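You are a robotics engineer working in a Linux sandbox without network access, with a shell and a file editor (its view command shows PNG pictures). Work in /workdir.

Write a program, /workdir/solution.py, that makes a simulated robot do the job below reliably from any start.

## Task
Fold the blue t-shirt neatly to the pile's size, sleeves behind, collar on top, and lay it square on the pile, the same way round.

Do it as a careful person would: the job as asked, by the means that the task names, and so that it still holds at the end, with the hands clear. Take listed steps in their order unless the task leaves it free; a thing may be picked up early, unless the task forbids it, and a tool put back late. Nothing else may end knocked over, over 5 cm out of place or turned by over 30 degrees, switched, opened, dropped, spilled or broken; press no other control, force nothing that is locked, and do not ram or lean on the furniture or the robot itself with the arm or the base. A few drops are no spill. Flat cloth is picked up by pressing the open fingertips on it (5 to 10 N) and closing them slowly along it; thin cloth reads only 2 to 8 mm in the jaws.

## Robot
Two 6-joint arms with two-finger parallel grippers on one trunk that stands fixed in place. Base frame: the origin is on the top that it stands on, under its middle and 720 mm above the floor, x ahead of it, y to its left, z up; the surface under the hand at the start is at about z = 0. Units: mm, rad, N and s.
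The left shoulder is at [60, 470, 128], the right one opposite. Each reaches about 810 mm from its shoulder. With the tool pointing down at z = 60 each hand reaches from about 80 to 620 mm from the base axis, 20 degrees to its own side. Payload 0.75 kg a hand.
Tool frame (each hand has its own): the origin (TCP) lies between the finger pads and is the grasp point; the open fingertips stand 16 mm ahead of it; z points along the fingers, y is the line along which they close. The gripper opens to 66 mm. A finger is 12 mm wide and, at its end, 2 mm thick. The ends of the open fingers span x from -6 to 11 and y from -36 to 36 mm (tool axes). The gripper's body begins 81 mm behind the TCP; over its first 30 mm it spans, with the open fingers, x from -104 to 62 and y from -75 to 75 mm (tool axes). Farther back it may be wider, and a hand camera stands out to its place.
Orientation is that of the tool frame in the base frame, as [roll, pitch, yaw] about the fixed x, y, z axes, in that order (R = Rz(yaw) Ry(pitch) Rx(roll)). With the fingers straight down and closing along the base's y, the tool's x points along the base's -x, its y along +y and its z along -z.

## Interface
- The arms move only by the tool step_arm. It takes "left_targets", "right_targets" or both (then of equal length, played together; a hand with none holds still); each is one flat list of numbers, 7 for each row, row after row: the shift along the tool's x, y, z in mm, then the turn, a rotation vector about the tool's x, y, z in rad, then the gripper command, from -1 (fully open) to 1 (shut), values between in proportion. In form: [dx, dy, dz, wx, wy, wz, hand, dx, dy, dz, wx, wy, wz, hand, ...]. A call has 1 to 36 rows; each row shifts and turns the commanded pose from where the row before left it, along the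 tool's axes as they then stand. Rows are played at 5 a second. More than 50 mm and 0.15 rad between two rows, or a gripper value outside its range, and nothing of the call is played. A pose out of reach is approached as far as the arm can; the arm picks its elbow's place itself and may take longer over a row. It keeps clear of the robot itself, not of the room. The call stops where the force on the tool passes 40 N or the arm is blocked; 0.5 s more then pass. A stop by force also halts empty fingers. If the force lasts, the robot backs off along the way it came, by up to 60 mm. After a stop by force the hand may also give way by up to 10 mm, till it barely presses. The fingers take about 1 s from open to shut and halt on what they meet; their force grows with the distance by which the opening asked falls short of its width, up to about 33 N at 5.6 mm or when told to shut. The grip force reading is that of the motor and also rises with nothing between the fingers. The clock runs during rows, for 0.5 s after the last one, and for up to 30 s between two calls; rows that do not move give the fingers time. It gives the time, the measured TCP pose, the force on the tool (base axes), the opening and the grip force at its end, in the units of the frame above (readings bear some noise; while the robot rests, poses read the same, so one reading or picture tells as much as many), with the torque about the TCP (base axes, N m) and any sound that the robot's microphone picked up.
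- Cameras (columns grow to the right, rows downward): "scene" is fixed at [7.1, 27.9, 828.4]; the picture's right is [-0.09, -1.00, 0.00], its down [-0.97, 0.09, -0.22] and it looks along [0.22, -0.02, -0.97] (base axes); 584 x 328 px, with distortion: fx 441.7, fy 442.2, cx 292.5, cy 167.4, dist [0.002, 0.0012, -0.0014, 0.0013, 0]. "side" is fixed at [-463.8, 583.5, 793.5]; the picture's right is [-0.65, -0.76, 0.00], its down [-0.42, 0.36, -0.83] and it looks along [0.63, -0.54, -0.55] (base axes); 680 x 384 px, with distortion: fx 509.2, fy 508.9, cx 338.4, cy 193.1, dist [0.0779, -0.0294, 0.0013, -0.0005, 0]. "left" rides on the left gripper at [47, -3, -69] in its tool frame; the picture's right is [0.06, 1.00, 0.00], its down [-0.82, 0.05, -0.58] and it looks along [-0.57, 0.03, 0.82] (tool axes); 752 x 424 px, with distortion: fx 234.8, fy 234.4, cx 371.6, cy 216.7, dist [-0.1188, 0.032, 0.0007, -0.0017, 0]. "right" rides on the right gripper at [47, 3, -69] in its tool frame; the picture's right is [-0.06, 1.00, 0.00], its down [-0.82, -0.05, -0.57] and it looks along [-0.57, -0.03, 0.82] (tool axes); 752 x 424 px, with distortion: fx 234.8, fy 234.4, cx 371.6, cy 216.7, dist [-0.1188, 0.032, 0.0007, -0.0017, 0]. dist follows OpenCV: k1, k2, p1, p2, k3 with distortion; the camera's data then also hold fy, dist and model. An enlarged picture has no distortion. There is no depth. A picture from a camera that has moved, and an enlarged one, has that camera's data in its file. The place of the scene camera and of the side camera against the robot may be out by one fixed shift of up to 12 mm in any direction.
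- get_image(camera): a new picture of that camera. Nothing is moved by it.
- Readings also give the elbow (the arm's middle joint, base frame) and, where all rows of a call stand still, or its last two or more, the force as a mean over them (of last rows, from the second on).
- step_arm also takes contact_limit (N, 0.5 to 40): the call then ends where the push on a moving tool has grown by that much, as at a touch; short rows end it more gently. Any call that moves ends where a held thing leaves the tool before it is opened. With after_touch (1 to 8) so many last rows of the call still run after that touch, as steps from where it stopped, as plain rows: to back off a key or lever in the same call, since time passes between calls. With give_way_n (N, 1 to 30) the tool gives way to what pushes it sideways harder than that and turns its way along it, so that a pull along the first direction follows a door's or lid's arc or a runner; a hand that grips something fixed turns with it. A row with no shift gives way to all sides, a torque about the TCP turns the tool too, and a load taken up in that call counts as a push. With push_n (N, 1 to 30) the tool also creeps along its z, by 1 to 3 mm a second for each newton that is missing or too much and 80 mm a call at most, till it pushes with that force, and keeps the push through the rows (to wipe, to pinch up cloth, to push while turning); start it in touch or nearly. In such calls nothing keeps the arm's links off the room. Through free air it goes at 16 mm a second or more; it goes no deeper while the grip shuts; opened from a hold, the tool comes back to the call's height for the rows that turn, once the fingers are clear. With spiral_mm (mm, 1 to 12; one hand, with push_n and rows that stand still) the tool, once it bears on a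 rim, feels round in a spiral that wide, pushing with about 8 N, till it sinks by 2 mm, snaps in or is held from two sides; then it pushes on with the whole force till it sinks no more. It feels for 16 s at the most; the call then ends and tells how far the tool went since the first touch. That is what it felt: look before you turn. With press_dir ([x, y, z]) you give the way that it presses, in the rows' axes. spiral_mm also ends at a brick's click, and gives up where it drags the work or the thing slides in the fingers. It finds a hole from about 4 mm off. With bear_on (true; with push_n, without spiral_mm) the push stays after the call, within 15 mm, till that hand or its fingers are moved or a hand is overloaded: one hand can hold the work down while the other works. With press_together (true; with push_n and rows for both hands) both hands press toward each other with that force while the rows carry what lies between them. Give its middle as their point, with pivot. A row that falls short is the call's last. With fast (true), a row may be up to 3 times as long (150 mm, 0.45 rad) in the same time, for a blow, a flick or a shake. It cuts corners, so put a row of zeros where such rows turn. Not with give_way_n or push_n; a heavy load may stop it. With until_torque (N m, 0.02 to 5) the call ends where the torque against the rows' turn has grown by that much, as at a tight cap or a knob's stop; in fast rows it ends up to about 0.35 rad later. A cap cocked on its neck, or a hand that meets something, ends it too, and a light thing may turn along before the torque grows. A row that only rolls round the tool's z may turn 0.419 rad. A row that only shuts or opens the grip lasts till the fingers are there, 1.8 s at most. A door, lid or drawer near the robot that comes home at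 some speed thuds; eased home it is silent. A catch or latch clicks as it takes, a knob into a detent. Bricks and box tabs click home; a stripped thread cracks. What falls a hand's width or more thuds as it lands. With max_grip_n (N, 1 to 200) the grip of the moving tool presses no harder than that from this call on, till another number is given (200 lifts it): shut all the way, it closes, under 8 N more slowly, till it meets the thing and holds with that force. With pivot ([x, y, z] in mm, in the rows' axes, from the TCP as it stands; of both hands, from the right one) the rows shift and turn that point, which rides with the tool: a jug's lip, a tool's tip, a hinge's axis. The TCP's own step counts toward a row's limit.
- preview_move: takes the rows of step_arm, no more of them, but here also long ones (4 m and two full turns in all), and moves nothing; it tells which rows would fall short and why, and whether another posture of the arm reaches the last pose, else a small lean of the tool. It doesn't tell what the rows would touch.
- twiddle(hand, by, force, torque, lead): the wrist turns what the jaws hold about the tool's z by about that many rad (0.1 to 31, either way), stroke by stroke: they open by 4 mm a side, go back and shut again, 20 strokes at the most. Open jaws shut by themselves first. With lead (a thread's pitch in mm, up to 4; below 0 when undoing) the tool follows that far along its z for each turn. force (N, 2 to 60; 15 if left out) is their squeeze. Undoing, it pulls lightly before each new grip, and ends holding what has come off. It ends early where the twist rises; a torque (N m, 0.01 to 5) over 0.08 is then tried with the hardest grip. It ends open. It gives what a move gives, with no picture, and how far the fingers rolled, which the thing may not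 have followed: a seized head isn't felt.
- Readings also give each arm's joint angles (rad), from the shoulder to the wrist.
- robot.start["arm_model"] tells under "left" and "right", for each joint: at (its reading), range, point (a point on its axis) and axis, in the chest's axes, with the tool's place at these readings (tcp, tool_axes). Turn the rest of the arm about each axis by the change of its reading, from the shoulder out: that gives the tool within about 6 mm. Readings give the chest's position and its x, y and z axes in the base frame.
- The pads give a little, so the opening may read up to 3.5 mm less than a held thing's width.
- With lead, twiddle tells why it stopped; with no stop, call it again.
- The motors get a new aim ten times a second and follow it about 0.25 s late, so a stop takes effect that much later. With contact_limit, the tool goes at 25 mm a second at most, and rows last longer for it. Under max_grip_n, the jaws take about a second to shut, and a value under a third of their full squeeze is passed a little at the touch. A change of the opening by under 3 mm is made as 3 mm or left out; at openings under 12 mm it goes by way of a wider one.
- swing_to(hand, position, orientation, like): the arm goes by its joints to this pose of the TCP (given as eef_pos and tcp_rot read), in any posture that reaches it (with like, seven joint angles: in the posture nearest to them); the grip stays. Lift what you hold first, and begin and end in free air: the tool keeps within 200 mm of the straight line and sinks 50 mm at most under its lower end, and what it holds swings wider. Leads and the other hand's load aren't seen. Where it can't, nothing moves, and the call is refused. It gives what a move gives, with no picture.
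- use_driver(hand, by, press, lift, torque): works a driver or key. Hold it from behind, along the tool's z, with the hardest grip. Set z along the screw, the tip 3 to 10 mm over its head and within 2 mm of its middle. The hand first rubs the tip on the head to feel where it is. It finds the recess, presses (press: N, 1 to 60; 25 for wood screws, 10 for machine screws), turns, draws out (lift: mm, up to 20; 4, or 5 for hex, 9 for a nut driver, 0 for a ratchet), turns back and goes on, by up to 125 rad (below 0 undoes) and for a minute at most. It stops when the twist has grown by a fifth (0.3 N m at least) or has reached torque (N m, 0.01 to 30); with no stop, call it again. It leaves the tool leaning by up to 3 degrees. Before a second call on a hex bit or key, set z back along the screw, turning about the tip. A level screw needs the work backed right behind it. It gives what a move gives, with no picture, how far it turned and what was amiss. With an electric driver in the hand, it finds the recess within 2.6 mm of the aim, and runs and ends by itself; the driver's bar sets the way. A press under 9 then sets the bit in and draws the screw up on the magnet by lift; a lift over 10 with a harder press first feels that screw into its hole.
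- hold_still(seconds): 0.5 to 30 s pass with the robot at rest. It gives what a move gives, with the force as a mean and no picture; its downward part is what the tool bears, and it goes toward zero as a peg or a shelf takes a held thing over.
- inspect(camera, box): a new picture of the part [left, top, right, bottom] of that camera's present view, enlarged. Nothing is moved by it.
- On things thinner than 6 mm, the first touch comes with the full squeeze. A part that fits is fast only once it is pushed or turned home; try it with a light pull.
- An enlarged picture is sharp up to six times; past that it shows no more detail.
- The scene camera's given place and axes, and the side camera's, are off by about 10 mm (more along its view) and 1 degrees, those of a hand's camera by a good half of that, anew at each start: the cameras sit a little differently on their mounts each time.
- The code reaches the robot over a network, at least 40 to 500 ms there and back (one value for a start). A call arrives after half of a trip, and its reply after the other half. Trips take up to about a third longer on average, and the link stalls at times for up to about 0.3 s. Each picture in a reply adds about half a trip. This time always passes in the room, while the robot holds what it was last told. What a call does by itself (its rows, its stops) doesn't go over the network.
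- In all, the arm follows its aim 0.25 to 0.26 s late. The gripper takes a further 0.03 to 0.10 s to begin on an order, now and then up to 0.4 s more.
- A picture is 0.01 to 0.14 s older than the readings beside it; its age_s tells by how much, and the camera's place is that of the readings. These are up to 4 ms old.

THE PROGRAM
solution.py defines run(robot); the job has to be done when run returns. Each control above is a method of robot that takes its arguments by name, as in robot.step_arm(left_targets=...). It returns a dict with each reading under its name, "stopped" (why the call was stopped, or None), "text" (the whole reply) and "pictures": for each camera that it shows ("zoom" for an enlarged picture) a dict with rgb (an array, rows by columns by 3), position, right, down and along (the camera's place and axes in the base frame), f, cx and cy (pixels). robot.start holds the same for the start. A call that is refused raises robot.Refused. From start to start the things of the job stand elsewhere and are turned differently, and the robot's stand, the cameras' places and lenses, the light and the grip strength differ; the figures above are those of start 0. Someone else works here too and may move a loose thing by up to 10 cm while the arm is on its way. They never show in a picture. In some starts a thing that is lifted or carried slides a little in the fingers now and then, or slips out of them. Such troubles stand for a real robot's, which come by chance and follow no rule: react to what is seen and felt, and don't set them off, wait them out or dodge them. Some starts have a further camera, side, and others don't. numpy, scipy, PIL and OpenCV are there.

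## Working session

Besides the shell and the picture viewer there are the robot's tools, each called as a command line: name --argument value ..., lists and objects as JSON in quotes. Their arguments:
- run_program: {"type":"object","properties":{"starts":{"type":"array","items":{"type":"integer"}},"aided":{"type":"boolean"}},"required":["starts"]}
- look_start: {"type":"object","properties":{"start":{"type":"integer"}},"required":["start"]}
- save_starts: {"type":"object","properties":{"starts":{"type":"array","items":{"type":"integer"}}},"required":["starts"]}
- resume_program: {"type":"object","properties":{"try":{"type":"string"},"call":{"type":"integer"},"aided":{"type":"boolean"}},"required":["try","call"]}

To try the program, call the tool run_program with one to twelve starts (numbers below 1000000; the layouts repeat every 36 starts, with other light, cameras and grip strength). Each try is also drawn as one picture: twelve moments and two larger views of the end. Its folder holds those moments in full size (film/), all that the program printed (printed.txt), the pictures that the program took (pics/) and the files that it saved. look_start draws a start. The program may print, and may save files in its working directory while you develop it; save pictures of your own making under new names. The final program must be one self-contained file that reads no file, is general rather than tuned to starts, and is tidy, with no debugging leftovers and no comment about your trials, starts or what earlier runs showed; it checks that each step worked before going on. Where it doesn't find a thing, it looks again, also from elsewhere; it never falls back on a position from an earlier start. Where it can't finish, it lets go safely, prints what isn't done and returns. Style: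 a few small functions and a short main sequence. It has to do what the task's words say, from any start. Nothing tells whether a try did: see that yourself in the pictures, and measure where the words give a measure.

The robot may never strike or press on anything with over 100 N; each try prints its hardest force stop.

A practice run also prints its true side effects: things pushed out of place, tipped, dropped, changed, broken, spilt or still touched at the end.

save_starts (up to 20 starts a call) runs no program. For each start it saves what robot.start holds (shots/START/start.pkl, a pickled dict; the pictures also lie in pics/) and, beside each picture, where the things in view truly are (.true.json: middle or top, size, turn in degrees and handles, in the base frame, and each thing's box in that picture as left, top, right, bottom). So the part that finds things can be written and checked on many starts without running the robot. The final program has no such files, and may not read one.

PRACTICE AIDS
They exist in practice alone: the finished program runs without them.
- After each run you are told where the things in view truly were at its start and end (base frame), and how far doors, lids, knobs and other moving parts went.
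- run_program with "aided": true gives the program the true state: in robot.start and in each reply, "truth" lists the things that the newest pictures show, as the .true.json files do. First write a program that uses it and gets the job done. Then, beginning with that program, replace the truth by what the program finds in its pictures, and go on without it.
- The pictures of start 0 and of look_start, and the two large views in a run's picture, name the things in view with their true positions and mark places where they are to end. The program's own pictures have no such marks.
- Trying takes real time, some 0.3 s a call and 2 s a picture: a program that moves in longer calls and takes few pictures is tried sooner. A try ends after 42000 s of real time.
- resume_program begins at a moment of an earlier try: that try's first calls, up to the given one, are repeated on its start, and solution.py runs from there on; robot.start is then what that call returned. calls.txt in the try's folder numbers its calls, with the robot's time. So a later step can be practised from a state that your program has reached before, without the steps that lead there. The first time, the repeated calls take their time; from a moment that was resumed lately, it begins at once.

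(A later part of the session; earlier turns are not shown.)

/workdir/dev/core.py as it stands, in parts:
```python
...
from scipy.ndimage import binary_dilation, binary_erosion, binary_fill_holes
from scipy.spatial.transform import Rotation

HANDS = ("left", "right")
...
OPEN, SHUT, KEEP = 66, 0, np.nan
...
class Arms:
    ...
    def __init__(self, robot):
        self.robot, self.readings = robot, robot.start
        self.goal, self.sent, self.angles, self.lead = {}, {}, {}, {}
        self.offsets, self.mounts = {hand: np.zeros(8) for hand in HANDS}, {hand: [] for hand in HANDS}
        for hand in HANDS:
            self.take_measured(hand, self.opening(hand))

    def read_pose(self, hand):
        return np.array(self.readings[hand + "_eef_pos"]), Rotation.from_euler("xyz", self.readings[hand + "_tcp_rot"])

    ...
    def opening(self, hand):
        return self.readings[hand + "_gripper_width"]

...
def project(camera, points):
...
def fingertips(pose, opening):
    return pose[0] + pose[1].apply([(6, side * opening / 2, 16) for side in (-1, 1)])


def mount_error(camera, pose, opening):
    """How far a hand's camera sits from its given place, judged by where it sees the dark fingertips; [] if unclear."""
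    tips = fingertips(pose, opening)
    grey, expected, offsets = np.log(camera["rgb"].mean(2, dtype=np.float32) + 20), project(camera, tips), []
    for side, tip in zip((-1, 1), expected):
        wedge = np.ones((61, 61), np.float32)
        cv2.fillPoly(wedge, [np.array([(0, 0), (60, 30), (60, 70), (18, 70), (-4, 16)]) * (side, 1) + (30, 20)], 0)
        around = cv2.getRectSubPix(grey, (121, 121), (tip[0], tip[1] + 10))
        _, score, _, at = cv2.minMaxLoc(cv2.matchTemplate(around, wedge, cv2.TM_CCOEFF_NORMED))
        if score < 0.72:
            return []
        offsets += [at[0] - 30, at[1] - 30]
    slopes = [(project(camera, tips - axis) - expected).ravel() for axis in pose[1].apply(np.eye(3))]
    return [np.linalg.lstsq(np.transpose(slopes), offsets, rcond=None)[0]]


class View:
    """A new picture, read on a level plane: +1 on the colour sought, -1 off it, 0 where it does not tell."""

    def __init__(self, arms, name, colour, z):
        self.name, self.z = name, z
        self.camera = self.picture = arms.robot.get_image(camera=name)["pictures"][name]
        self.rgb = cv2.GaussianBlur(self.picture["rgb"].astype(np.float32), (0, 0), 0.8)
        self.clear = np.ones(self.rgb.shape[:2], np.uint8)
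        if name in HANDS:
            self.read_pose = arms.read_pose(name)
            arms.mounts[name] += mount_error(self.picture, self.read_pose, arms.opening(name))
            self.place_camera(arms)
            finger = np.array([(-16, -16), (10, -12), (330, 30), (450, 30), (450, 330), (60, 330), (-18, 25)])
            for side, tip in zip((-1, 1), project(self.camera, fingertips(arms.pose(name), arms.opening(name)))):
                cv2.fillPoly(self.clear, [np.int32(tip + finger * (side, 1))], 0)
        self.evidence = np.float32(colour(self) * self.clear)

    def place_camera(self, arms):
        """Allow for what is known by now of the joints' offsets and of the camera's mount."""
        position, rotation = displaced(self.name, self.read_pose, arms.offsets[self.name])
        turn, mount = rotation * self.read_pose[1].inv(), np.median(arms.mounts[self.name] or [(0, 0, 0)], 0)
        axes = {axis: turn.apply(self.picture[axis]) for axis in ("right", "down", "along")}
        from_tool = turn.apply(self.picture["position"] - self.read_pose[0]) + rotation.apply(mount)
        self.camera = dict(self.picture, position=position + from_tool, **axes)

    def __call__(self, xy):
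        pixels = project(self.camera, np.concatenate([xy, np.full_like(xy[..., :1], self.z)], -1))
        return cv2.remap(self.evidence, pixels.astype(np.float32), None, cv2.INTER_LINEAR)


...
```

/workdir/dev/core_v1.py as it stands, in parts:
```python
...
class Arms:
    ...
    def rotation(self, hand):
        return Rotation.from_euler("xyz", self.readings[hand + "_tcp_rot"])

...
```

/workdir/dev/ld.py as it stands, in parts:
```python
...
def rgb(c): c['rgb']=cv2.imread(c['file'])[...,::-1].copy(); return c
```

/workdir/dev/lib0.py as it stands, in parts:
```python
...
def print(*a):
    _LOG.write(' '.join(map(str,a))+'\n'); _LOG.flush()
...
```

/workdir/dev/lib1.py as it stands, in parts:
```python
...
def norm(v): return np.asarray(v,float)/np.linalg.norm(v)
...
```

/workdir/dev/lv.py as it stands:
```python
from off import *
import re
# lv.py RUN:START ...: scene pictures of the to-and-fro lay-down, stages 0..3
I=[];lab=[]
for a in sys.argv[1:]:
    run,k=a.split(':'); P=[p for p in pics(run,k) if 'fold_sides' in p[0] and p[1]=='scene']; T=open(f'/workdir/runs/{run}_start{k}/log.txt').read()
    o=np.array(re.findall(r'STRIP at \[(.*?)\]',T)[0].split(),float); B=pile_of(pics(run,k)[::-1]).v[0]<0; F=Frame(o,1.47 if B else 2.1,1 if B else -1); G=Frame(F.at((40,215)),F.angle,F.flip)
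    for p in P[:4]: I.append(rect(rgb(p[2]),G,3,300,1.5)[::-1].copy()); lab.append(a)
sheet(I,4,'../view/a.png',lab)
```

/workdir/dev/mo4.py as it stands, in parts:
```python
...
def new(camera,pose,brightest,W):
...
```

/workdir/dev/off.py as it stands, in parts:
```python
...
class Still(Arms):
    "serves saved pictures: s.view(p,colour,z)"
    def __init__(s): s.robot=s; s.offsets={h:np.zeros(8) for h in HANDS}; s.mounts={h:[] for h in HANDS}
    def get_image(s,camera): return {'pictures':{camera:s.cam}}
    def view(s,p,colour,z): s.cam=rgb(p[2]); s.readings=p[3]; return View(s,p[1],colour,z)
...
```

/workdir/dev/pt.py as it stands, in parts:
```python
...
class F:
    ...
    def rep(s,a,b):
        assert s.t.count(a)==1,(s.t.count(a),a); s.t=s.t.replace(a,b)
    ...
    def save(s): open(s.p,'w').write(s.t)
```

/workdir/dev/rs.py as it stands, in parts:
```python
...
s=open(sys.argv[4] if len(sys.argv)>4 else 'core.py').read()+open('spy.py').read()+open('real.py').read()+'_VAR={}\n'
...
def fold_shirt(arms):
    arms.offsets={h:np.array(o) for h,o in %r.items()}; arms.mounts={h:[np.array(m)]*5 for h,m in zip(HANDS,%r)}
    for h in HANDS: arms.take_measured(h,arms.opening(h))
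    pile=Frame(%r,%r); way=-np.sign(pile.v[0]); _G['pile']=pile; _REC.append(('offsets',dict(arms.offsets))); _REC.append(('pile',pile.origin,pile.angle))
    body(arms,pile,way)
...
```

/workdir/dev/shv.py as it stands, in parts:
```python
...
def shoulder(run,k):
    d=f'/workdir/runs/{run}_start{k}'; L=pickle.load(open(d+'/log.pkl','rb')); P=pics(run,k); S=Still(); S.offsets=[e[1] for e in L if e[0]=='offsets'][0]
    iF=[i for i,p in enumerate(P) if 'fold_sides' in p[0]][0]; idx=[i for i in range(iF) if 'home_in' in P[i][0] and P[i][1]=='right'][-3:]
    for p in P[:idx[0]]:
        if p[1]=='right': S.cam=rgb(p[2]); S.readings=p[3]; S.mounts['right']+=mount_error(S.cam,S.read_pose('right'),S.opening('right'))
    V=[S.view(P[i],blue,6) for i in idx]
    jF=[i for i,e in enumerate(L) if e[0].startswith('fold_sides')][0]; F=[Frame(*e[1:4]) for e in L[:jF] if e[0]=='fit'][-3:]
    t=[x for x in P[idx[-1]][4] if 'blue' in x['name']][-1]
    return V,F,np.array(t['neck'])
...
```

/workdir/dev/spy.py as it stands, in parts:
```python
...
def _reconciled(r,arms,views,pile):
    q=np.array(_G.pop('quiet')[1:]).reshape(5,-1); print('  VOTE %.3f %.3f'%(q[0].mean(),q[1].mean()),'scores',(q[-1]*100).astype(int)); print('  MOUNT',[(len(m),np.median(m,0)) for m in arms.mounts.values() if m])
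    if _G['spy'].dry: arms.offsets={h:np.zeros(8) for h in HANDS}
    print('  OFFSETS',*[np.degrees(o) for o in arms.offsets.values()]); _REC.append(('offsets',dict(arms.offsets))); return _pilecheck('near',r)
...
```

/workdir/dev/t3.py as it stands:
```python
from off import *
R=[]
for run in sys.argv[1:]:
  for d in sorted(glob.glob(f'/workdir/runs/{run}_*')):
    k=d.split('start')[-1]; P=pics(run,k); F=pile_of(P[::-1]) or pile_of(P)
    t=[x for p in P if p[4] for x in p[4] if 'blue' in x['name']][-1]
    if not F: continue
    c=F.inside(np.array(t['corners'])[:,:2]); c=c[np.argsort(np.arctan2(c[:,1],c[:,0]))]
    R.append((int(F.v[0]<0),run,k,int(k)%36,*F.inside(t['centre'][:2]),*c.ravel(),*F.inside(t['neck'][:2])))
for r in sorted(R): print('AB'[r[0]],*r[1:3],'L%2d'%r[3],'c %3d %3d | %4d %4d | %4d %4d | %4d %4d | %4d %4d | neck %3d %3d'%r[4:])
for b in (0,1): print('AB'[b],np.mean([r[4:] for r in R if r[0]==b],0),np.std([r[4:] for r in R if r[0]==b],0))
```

View /workdir/view/a.png

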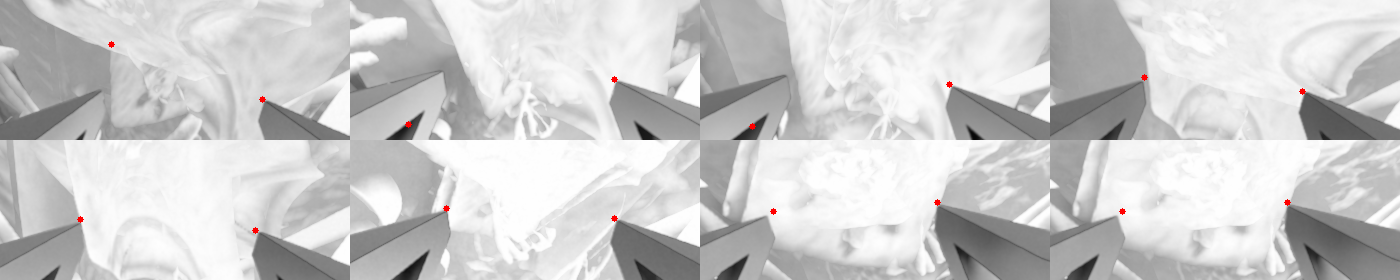

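```bash
cd /workdir/dev; cat > mo6.py <<'E'
exec(open('mo4.py').read().split('for W in')[0])
W=[(0,0),(60,21),(60,70),(14,70),(-3,22)]; np.set_printoptions(precision=2)
def emb(g): B=np.zeros((424,752),np.float32); B[60:280,200:550]=g; return B
F=dict(mean=lambda G:G.mean(0),sq=lambda G:(G**2).mean(0),both=lambda G:G.mean(0)+G.max(0)/2,max=lambda G:G.max(0)); R={f:[] for f in F}
for run,k,h,c,pose,out,old in D:
    n=max(i for i,o in enumerate(out) if o[0])+1; G=np.float32([o[1] for o in out])
    A={f:[new(c,pose,emb(F[f](G[:i])),W) for i in(1,2,3,n,n+3,n+6,len(G))] for f in F}; ref=np.median([a[0] for f in F for a in A[f][3:]],0)
    for f in F: R[f].append([[np.linalg.norm(a[0]-ref),a[1],a[3]] for a in A[f]])
for f in F:
    r=np.array(R[f]); print(f,'min score survey',r[:,3,1].min().round(2),'max res good',r[...,2][r[...,0]<3].max().round(1))
    for j in range(7):
        ok=(r[:,j,1]>.7)&(r[:,j,2]<4); print('  ',j,'all: bad',(r[:,j,0]>4).sum(),' accepted %.3f'%ok.mean(),np.percentile(r[ok,j,0],[50,95,100]),'bad',(r[ok,j,0]>4).sum())
E
python3 mo6.py
```

```text
mean min score survey 0.75 max res good 28.3
   0 all: bad 61  accepted 0.641 [ 0.69  2.58 22.42] bad 4
   1 all: bad 42  accepted 0.693 [0.64 1.6  3.95] bad 0
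   2 all: bad 52  accepted 0.682 [0.66 1.81 6.2 ] bad 1
   3 all: bad 2  accepted 0.995 [0.23 0.82 7.32] bad 1
   4 all: bad 5  accepted 0.974 [0.17 0.94 5.15] bad 1
   5 all: bad 1  accepted 0.990 [0.19 0.83 1.83] bad 0
   6 all: bad 0  accepted 0.995 [0.14 0.73 1.3 ] bad 0
sq min score survey 0.75 max res good 28.4
   0 all: bad 59  accepted 0.630 [ 0.78  5.39 23.22] bad 8
   1 all: bad 38  accepted 0.729 [0.63 3.3  4.9 ] bad 4
   2 all: bad 43  accepted 0.714 [0.62 1.68 4.81] bad 1
   3 all: bad 4  accepted 0.990 [0.23 1.04 6.67] bad 2
   4 all: bad 3  accepted 0.984 [0.29 1.17 4.29] bad 1
   5 all: bad 0  accepted 0.995 [0.22 0.98 1.54] bad 0
   6 all: bad 1  accepted 1.000 [ 0.32  0.85 17.69] bad 1
both min score survey 0.75 max res good 28.3
   0 all: bad 61  accepted 0.641 [ 0.69  2.58 22.42] bad 4
   1 all: bad 30  accepted 0.807 [ 0.66  1.94 23.78] bad 2
   2 all: bad 35  accepted 0.797 [0.61 1.65 6.23] bad 2
   3 all: bad 0  accepted 0.995 [0.14 0.68 1.97] bad 0
   4 all: bad 2  accepted 0.984 [0.08 0.63 0.84] bad 0
   5 all: bad 0  accepted 0.995 [0.04 0.63 0.74] bad 0
   6 all: bad 1  accepted 1.000 [ 0.05  0.63 18.75] bad 1
max min score survey 0.72 max res good 28.3
   0 all: bad 61  accepted 0.641 [ 0.69  2.58 22.42] bad 4
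   1 all: bad 23  accepted 0.854 [ 0.65  1.62 24.63] bad 2
   2 all: bad 28  accepted 0.839 [ 0.59  2.38 24.63] bad 1
   3 all: bad 2  accepted 0.984 [0.21 0.77 1.53] bad 0
   4 all: bad 2  accepted 0.984 [0.2  0.76 2.09] bad 0
   5 all: bad 2  accepted 0.984 [0.19 0.74 1.49] bad 0
   6 all: bad 1  accepted 0.995 [0.15 0.77 1.35] bad 0
```

```bash
cd /workdir/dev; cat > p18.py <<'E'
from pt import F
f=F('core.py')
i=f.t.index('def mount_error'); j=f.t.index('class View')
f.t=f.t[:i]+'''def mount_error(camera, pose, grey, known):
    """How far a hand's camera sits from its given place, judged by where the dark open fingertips stand in grey,
    the sum of its pictures. While that is unclear, the known value remains."""
    tips, found = fingertips(pose, OPEN), []
    for side, tip in zip((-1, 1), project(camera, tips)):
        wedge = np.ones((61, 61), np.float32)
        cv2.fillPoly(wedge, [np.array([(0, 0), (60, 21), (60, 70), (14, 70), (-3, 22)]) * (side, 1) + (30, 20)], 0)
        around = cv2.getRectSubPix(grey, (141, 141), (tip[0], tip[1] + 10))
        _, score, _, at = cv2.minMaxLoc(cv2.matchTemplate(around, wedge, cv2.TM_CCOEFF_NORMED))
        if score < 0.7:
            return known
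        found.append(tip + at - 40)
    best = least_squares(lambda shift: (project(camera, tips - pose[1].apply(shift)) - found).ravel(), np.zeros(3))
    return best.x if np.abs(best.fun).max() < 4 else known


'''+f.t[j:]
f.rep("from scipy.spatial.transform","from scipy.optimize import least_squares\nfrom scipy.spatial.transform")
f.rep("""        self.offsets, self.mounts = {hand: np.zeros(8) for hand in HANDS}, {hand: [] for hand in HANDS}
""","""        self.offsets, self.mounts = dict.fromkeys(HANDS, np.zeros(8)), dict.fromkeys(HANDS, np.zeros(3))
        self.greys = dict.fromkeys(HANDS, 0)
""")
f.rep("""            arms.mounts[name] += mount_error(self.picture, self.read_pose, arms.opening(name))
""","""            if arms.opening(name) > OPEN - 2:
                arms.greys[name] += self.rgb.mean(2)
                arms.mounts[name] = mount_error(self.picture, self.read_pose, arms.greys[name], arms.mounts[name])
""")
f.rep("""        turn, mount = rotation * self.read_pose[1].inv(), np.median(arms.mounts[self.name] or [(0, 0, 0)], 0)
""","""        turn = rotation * self.read_pose[1].inv()
""")
f.rep("+ rotation.apply(mount)","+ rotation.apply(arms.mounts[self.name])")
f.save()
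g=F('spy.py'); g.rep("[(len(m),np.median(m,0)) for m in arms.mounts.values() if m]","[m for m in arms.mounts.values()]"); g.save()
g=F('off.py'); g.rep("s.mounts={h:[] for h in HANDS}","s.mounts={h:np.zeros(3) for h in HANDS}; s.greys={h:0 for h in HANDS}"); g.save()
g=F('shv.py'); g.rep("S.cam=rgb(p[2]); S.readings=p[3]; S.mounts['right']+=mount_error(S.cam,S.read_pose('right'),S.opening('right'))","S.view(p,lambda v:0,6)"); g.save()
g=F('rs.py'); g.rep("[np.array(m)]*5","np.array(m)"); g.save()
E
python3 p18.py; grep -n "mount" pk.py endv.py sv.py rs2.py fake.py lv.py tb.py all.py sh.py hp.py t3.py | cut -c1-220; cat pk.py endv.py
```

```text
from off import *
import re
# packet's outline from the last overhead picture, in the true pile frame
def packet(run,k):
    d=f'/workdir/runs/{run}_start{k}'; P=pics(run,k); L=pickle.load(open(d+'/log.pkl','rb')); S=Still(); O=[e[1] for e in L if e[0]=='offsets']
    if O: S.offsets=O[-1]
    Q=[p for p in P if ('_finish' in p[0] or 'check_result' in p[0]) and p[1] in HANDS]
    if not Q: return
    Q=[p for p in Q if '_finish' in p[0]] or Q
    for p in P[2:16]:
        if p[1]==Q[0][1]: S.view(p,blue,0)
    F=pile_of(P[::-1]) or Frame(*[e[1:] for e in L if e[0]=='pile'][-1]); V=S.view(Q[0],blue,55)
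    E=np.array([[edge(V,F.at((0,v)),s*F.u) for s in(-1,1)] for v in(-85,-40,0,40,60,78)])
    ends=[edge(V,F.at((0,0)),-F.v),edge(V,F.at((0,0)),F.v)]
    return E,ends,F
if __name__=='__main__':
  for run in sys.argv[1:]:
    for d in sorted(glob.glob(f'/workdir/runs/{run}_*'),key=lambda d:int(d.split('start')[-1])):
        k=d.split('start')[-1]; r=packet(run,k)
        if not r: continue
        E,ends,F=r; T=open(d+'/log.txt').read(); w=[int(float(x)) for x in re.findall(r'WIDTH ([\d.]+)',T)]
        print(run,k.rjust(3),'AB'[int(F.v[0]<0)],'strip',[w[1],w[4],w[3]] if len(w)>4 else w,'widths',E.sum(1).astype(int),'extent',E.max(0).astype(int),int(E.max(0).sum()),'ends',np.int32(ends),int(sum(ends)))
from off import *
run=sys.argv[1]; ims=[];lab=[]
for d in sorted(glob.glob(f'/workdir/runs/{run}_*'),key=lambda d:int(d.split('start')[-1])):
    k=d.split('start')[-1]
    if len(sys.argv)>2 and k not in sys.argv[2].split(','): continue
    P=pics(run,k); L=pickle.load(open(d+'/log.pkl','rb')); S=Still(); O=[e[1] for e in L if e[0]=='offsets']
    if O: S.offsets=O[-1]
    Q=[p for p in P if '_finish' in p[0] and p[1] in HANDS]
    if not Q: continue
    for p in P[2:16]:
        if p[1]==Q[0][1]: S.view(p,blue,0)
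    F=pile_of(P[::-1]) or Frame(*[e[1:] for e in L if e[0]=='pile'][-1]); V=S.view(Q[0],blue,55); im=rect(V.camera,F,55,160,.8)
    cv2.rectangle(im,(200-118,200-143),(200+118,200+143),(0,0,255),1); ims.append(im); lab.append(k)
sheet(ims,4,'/workdir/view/a.png',lab,1)
```

```bash
cd /workdir/dev; cp core.py core_v18.py; awk 'length>120' core.py; wc -l core.py
```

```text
866 core.py
```

```bash
cd /workdir/dev; sed -n 1,330p core.py
```

```text
"""Fold the crumpled blue t-shirt and lay it on the pile.

The shirt is lifted by its cuffs and spread, taken again at the hem and at a shoulder, laid down
to and fro so that both sides and sleeves fold behind, picked up across its middle and laid doubled
on the pile. Lengths are in mm and angles in rad, in the base frame unless a Frame is named.
"""
from collections import namedtuple
from contextlib import suppress

import cv2
import numpy as np
from scipy.ndimage import binary_dilation, binary_erosion, binary_fill_holes
from scipy.optimize import least_squares
from scipy.spatial.transform import Rotation

HANDS = ("left", "right")
SIDE = {"left": 1, "right": -1}
ARM_ROOT = {hand: np.array([60.0, 470 * SIDE[hand], 128]) for hand in HANDS}
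REACH, TO_TIPS = 782, 12
OPEN, SHUT, KEEP = 66, 0, np.nan

# The spread shirt: u across from its middle, v from the collar down to the hem.
HALF_SHIRT = [(0, 8), (30, 6), (53, 0), (140, 43), (247, 100), (199, 180), (157, 171), (157, 422)]
SHIRT = HALF_SHIRT + [(-u, v) for u, v in HALF_SHIRT[::-1]]
STRIP_WIDTH, STRIP_LENGTH, FOLDED_LENGTH = 172, 422, 229

# The crumpled shirt from above: u runs from the cuff at one end to the cuff at the other.
HEAP = [(238, 22), (208, 51), (195, 46), (148, 56), (112, 73), (85, 61), (61, 70), (38, 52), (37, 13),
        (25, 5), (5, 4), (-6, -18), (8, -29), (11, -38), (-7, -83), (17, -107), (44, -97), (61, -103),
        (133, -69), (161, -84), (189, -60), (196, -46), (249, -22)]

# A place to pinch: its point on an outline, the way that the hand faces there, the hand's lean and opening,
# the part of the outline (middle, half size) by which it is found, and how far (mm, rad) it may be from a guess.
Grip = namedtuple("Grip", "name outline point facing lean jaws spot size doubt z")
CUFFS = (Grip("the first cuff", HEAP, (8, -14), (1, 0), 0.3, 50, (8, -14), (90, 100), (110, 0.15), 18),
         Grip("the second cuff", HEAP, (230, -10), (-1, 0), 0.3, 44, (230, -10), (90, 100), (110, 0.15), 8))
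HEM = Grip("the hem", SHIRT, (96, 401), (0, -1), 0.25, 60, (130, 415), (85, 60), (75, 0.6), 5)
SHOULDER = Grip("the shoulder", SHIRT, (93, 36), (0, 1), 0.2, 46, (62, 8), (80, 50), (36, 0.2), 6)

# The rim of the pile's top (u, v from its middle toward the collar, z); its print is a hole in the outline.
HALF_RIM = [(0, 95, 30), (19, 96, 31), (37, 100, 32), (52, 104, 31), (64, 94, 33), (79, 89, 33), (90, 82, 33),
            (89, 44, 37), (87, 0, 39), (85, -55, 38), (83, -92, 36), (77, -104, 33), (54, -108, 33), (0, -112, 32)]
RIM = np.array(HALF_RIM + [(-u, v, z) for u, v, z in HALF_RIM[-2::-1]], float)
HALF_PILE = [corner[:2] for corner in HALF_RIM] + [(0, -69), (21, -60), (30, -39), (21, -18), (0, -9)]
PILE = HALF_PILE + [(-u, v) for u, v in HALF_PILE[::-1]]
PILE_SIZE, RIM_LEVEL, PILE_TOP = (189, 224), 35, 42

# Views of the pile for the hand beside it and for the other: distance, slant outward and sideways, turn of the hand.
NEAR_VIEWS = [(340, 0, 0, 0), (200, 0, 0.2, -1.8), (200, -0.15, 0, 0), (200, 0, -0.25, 1.8), (340, 0, -0.2, 1.8)]
FAR_VIEWS = [(340, 0.65, -0.3, -1.8), (340, 0.9, 0, 0), (200, 0.9, -0.3, 0), (200, 0.65, 0, 1.5), (340, 0.6, 0, 1.8)]

# By how much each joint and two tilts of the tool are usually misread.
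USUAL_OFFSETS = np.radians([0.9, 0.25, 0.3, 2.3, 2.3, 2.5, 0.5, 0.5])


class Trouble(Exception):
    """A step has not worked and the job cannot go on."""


# ---------------------------------------------------------------- geometry

def unit(angle):
    return np.array([np.cos(angle), np.sin(angle)])


def heading(vector):
    return np.arctan2(vector[1], vector[0])


def left_of(vector):
    return np.array([-vector[1], vector[0]])


def wrap(angle, around=0.0, period=2 * np.pi):
    return around + (angle - around + period / 2) % period - period / 2


class Frame:
    """Axes on the table with v along angle; u lies to its right, or to its left if flip is -1."""

    def __init__(self, origin, angle, flip=1):
        self.origin, self.angle, self.flip = np.array(origin, float), angle, flip
        self.v = unit(angle)
        self.u = -flip * left_of(self.v)

    def at(self, points):
        return self.origin + np.asarray(points, float) @ [self.u, self.v]

    def inside(self, xy):
        return (np.asarray(xy) - self.origin) @ np.transpose([self.u, self.v])

    def pinned(self, point, xy, turn=0.0):
        """This frame turned and shifted so that its own point comes to lie at xy."""
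        angle = self.angle + turn
        return Frame(xy - Frame((0, 0), angle, self.flip).at(point), angle, self.flip)


# ---------------------------------------------------------------- arms

def aim(xy=(KEEP, KEEP), z=KEEP, yaw=KEEP, lean=(KEEP, KEEP), jaws=KEEP):
    """A goal for one hand. It faces along yaw, closes across that, and its fingers tilt toward lean."""
    return np.array([*xy, z, yaw, *lean, jaws], float)


def tilt(lean):
    return Rotation.from_rotvec(np.asarray(lean) @ [[0, -1, 0], [1, 0, 0]])


def orientation(lean, yaw):
    return tilt(lean) * Rotation.from_euler("yz", [np.pi, yaw])


def posture(hand, wrists):
    """For each place of the wrist: the upper arm's angle from upright and the forearm's direction."""
    arm = wrists - ARM_ROOT[hand]
    length, level = np.linalg.norm(arm, axis=1), np.linalg.norm(arm[:, :2], axis=1)
    slope, bend = np.arctan2(level, arm[:, 2]), np.arccos(np.minimum(length / 606, 1))
    return slope - bend, np.c_[arm[:, :2] * (np.sin(slope + bend) / level)[:, None], np.cos(slope + bend)]


def joints(hand, position, rotation):
    """Points and axes of the arm's six joints at a tool pose, and of two tilts of the tool itself."""
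    root, (tool_x, tool_y, fingers) = ARM_ROOT[hand], rotation.apply(np.eye(3))
    wrist, tips = position - 200 * fingers, position + 16 * fingers
    forearm = posture(hand, wrist[None])[1][0]
    across = (*left_of(unit(heading(wrist - root))), 0)
    axes = np.array([(0, 0, 1), across, across, forearm, np.cross(forearm, fingers), fingers, tool_x, tool_y])
    points = np.array([root, root, wrist - 300 * forearm, wrist, wrist, wrist, tips, tips])
    return points, axes / np.linalg.norm(axes, axis=1)[:, None]


def joint_angles(hand, position, rotation):
    """The angles of the joints that carry weight, in the order of joints()."""
    fingers = rotation.apply([0, 0, 1])
    wrist = position - 200 * fingers
    (upper_arm,), (forearm,) = posture(hand, wrist[None])
    elbow, pitch = np.arccos(forearm[2]) - upper_arm, np.arccos(forearm @ fingers)
    return np.array([heading(wrist - ARM_ROOT[hand]), upper_arm, elbow, 0, pitch, 0, 0, 0])


def trailing(angles):
    """How far each joint trails its command, going back and forth; the shoulder's way back is against the load."""
    reach = np.sin(angles[1]) + np.sin(angles[1] + angles[2])
    return np.radians([[-0.1, -0.1 - 0.42 * reach ** 2, -0.7, 0, -0.4, 0, 0, 0], [0.1, 0.5, 0.3, 0, 0.2, 0, 0, 0]])


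def displaced(hand, pose, offsets):
    """The tool pose that results when the joints are turned by small offsets."""
    (position, rotation), (points, axes) = pose, joints(hand, *pose)
    turns = axes * offsets[:, None]
    return position + np.cross(turns, position - points).sum(0), Rotation.from_rotvec(turns.sum(0)) * rotation


def from_pole(points):
    """The distance from the axis of the camera pole, which leans back between the arms."""
    return np.hypot(points[..., 0] + np.interp(points[..., 2], [55, 425], [0, 117]), points[..., 1])


def strain(hand, goal, leans):
    """How far each lean is from what the arm can do at a goal without meeting its own stand.
    A straight wrist, at which the arm may stall, counts a little too."""
    root = ARM_ROOT[hand]
    wrist, body, bulge = (goal[:3] + tilt(leans).apply((*ahead * unit(goal[3]), up))
                          for ahead, up in ((0, 200), (24, 69), (37, 56)))
    (upper_arm, forearm), fingers = posture(hand, wrist), (goal[:3] - wrist) / 200
    straightness = (forearm * fingers).sum(1)
    excess = [np.linalg.norm(wrist - root, axis=1) - 594,
              300 * (upper_arm - 1.39),
              200 * (np.cos(2.08) - straightness),
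              10 * (0.27 + fingers[:, 2] - forearm[:, 2] * straightness),
              45 - ((wrist - root)[:, :2] * (1, -SIDE[hand])).max(1),
              175 - np.linalg.norm(bulge - (*root[:2], 61), axis=1),
              130 - from_pole(body),
              93 - from_pole(wrist - forearm * np.arange(0, 200, 40)[:, None, None]).min(0)]
    return np.maximum(excess, 0).sum(0)


def nearest_lean(hand, goal):
    """The goal's lean, or the nearest one that the arm can take; the fingers go level only if they must."""
    lean = goal[4:6]
    if strain(hand, goal, lean[None])[0] > 0:
        for spacing in (0.1, 0.01):
            leans = lean + spacing * np.mgrid[-16:17, -16:17].reshape(2, -1).T
            change, flat = np.linalg.norm(leans - goal[4:6], axis=1), np.linalg.norm(leans, axis=1) - 1.3
            lean = leans[np.argmin(strain(hand, goal, leans) + change + 4 * np.maximum(flat, 0))]
    return lean


def into_reach(hand, xy, z):
    """The least level shift that brings a place within the hand's reach."""
    back, above = ARM_ROOT[hand][:2] - xy, max(z - ARM_ROOT[hand][2], 112)
    return back * max(0, 1 - np.sqrt(REACH ** 2 - above ** 2) / np.linalg.norm(back))


def tool_pose(hand, goal):
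    return goal[:3], orientation(nearest_lean(hand, goal), goal[3])


def levelled(hand, goal):
    """The goal turned so that the hand faces the way it has to lean, which keeps both fingertips level."""
    lean = nearest_lean(hand, goal)
    return aim(goal[:2], goal[2], heading(lean), lean, goal[6])


def jaw_command(opening):
    return float(np.clip(1 - 2 * opening / OPEN, -1, 1))


class Arms:
    """Moves the hands through goals. Readings and commands differ from the real poses by the joints' offsets."""

    def __init__(self, robot):
        self.robot, self.readings = robot, robot.start
        self.goal, self.sent, self.angles, self.lead = {}, {}, {}, {}
        self.offsets, self.mounts = dict.fromkeys(HANDS, np.zeros(8)), dict.fromkeys(HANDS, np.zeros(3))
        self.greys = dict.fromkeys(HANDS, 0)
        for hand in HANDS:
            self.take_measured(hand, self.opening(hand))

    def read_pose(self, hand):
        return np.array(self.readings[hand + "_eef_pos"]), Rotation.from_euler("xyz", self.readings[hand + "_tcp_rot"])

    def pose(self, hand):
        return displaced(hand, self.read_pose(hand), self.offsets[hand])

    def opening(self, hand):
        return self.readings[hand + "_gripper_width"]

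    def holds(self, hand):
        return 1 < self.opening(hand) < 15

    def take_measured(self, hand, jaws):
        self.sent[hand], (position, rotation) = self.read_pose(hand), self.pose(hand)
        self.angles[hand], self.lead[hand] = joint_angles(hand, position, rotation), np.zeros(8)
        fingers = rotation.apply([0, 0, 1])
        lean = unit(heading(fingers)) * np.arccos(np.clip(-fingers[2], -1, 1))
        yaw = heading((tilt(lean).inv() * rotation).apply([-1, 0, 0]))
        self.goal[hand] = aim(position[:2], position[2], wrap(yaw, heading(position - ARM_ROOT[hand])), lean, jaws)

    def command(self, hand, goal):
        """The pose to send for a goal: it allows for the offsets and leads each joint the way that it moves."""
        pose = tool_pose(hand, goal)
        angles = joint_angles(hand, *pose)
        self.lead[hand] = np.clip(self.lead[hand] + 4 * wrap(angles - self.angles[hand]), *trailing(angles))
        self.angles[hand] = angles
        return displaced(hand, pose, self.lead[hand] - self.offsets[hand])

    def true_up(self, hand):
        """Make the next move good what the hand has sagged; in height alone if the cloth may be pulling at it."""
        position, rotation = displaced(hand, self.read_pose(hand), self.lead[hand])
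        if self.goal[hand][6] == SHUT:
            position[:2], rotation = self.sent[hand][0][:2], self.sent[hand][1]
        self.sent[hand] = position, rotation

    def true_up_together(self):
        """Make the next move good what both hands have trailed, except along the cloth that they hold between them."""
        gaps = {hand: displaced(hand, self.read_pose(hand), self.lead[hand])[0] - self.sent[hand][0] for hand in HANDS}
        between = self.sent["left"][0] - self.sent["right"][0]
        pull = between * (between @ (gaps["left"] - gaps["right"])) / (2 * between @ between)
        for hand in HANDS:
            self.sent[hand] = self.sent[hand][0] + gaps[hand] - SIDE[hand] * pull, self.sent[hand][1]

    def plan(self, leg, hands, step):
        """Rows that lead the hands to the goals of one leg, each with the pose where it ends."""
        start = dict(self.goal)
        for hand in set(hands) & set(leg):
            goal = self.goal[hand] = np.where(np.isnan(leg[hand]), start[hand], leg[hand])
            goal[:2] += into_reach(hand, goal[:2], goal[2])
            goal[3] = wrap(goal[3], heading(goal[:2] - ARM_ROOT[hand][:2]))
        ways = {hand: self.goal[hand] - start[hand] for hand in hands}
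        count = max(max(np.linalg.norm(way[:3]) / leg.get("step", step), np.linalg.norm(way[3:6]) / 0.13)
                    for way in ways.values())
        for share in np.linspace(0, 1, max(int(np.ceil(count)), leg.get("rows", 1)) + 1)[1:]:
            poses = {hand: self.command(hand, start[hand] + ways[hand] * share) for hand in hands}
            steps = {hand: (position - self.sent[hand][0], (self.sent[hand][1].inv() * rotation).as_rotvec())
                     for hand, (position, rotation) in poses.items()}
            parts = 1 + int(max(max(np.linalg.norm(shift) / 49.5, np.linalg.norm(turn) / 0.149)
                                for shift, turn in steps.values()))
            for _ in range(parts):
                row = {}
                for hand, (shift, turn) in steps.items():
                    position, rotation = self.sent[hand]
                    row[hand] = [*rotation.inv().apply(shift / parts), *turn / parts, jaw_command(self.goal[hand][6])]
                    self.sent[hand] = position + shift / parts, rotation * Rotation.from_rotvec(turn / parts)
                yield row, dict(self.sent)

    def move(self, *legs, step=45, **options):
        """Play legs like {hand: aim(...)}; a leg may also name its "step" in mm or its least number of "rows"."""
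        hands = [hand for hand in HANDS if any(hand in leg for leg in legs)]
        rows = [row for leg in legs for row in self.plan(leg, hands, step)]
        for first in range(0, len(rows), 36):
            batch = rows[first:first + 36]
            targets = {hand + "_targets": [float(x) for row, _ in batch for x in row[hand]] for hand in hands}
            self.readings = self.robot.step_arm(**targets, **options)
            short = max(np.linalg.norm(self.read_pose(hand)[0] - batch[-1][1][hand][0]) for hand in hands) > 55
            if self.readings["stopped"] or short:
                for hand in hands:
                    self.take_measured(hand, self.goal[hand][6])
                raise Trouble(self.readings["stopped"] or "an arm fell short of its goal")
        for hand in hands:
            self.true_up(hand)

    def open_jaws(self, openings):
        """Settle, then open the fingers in a row of their own, which lasts till they are there."""
        self.move({hand: aim() for hand in openings})
        self.readings = self.robot.step_arm(**{hand + "_targets": [0.0] * 6 + [jaw_command(jaws)]
                                               for hand, jaws in openings.items()})
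        for hand, jaws in openings.items():
            self.goal[hand][6] = jaws
            self.true_up(hand)

    def rise(self, hands, z):
        low = [hand for hand in hands if self.goal[hand][2] < z]
        if low:
            self.move({hand: aim(z=z) for hand in low})

    def park(self, hands=HANDS):
        self.rise(hands, 170)
        self.move({hand: aim((215, 370 * SIDE[hand]), 320, -SIDE[hand] * np.pi / 2, (0, -0.22 * SIDE[hand]), OPEN)
                   for hand in hands})

    def let_go(self, hands, away=(0, 0)):
        """Open a little, so that the fingers do not spread the cloth, and draw them out of it."""
        goals = {hand: self.goal[hand] for hand in hands}
        self.open_jaws(dict.fromkeys(hands, 30))
        self.move(dict({hand: aim(goal[:2] + away, goal[2] + 45) for hand, goal in goals.items()}, step=25),
                  {hand: aim(z=max(130, goal[2] + 60)) for hand, goal in goals.items()})

    def put_down(self):
        holding = [hand for hand in HANDS if self.goal[hand][6] == SHUT]
```

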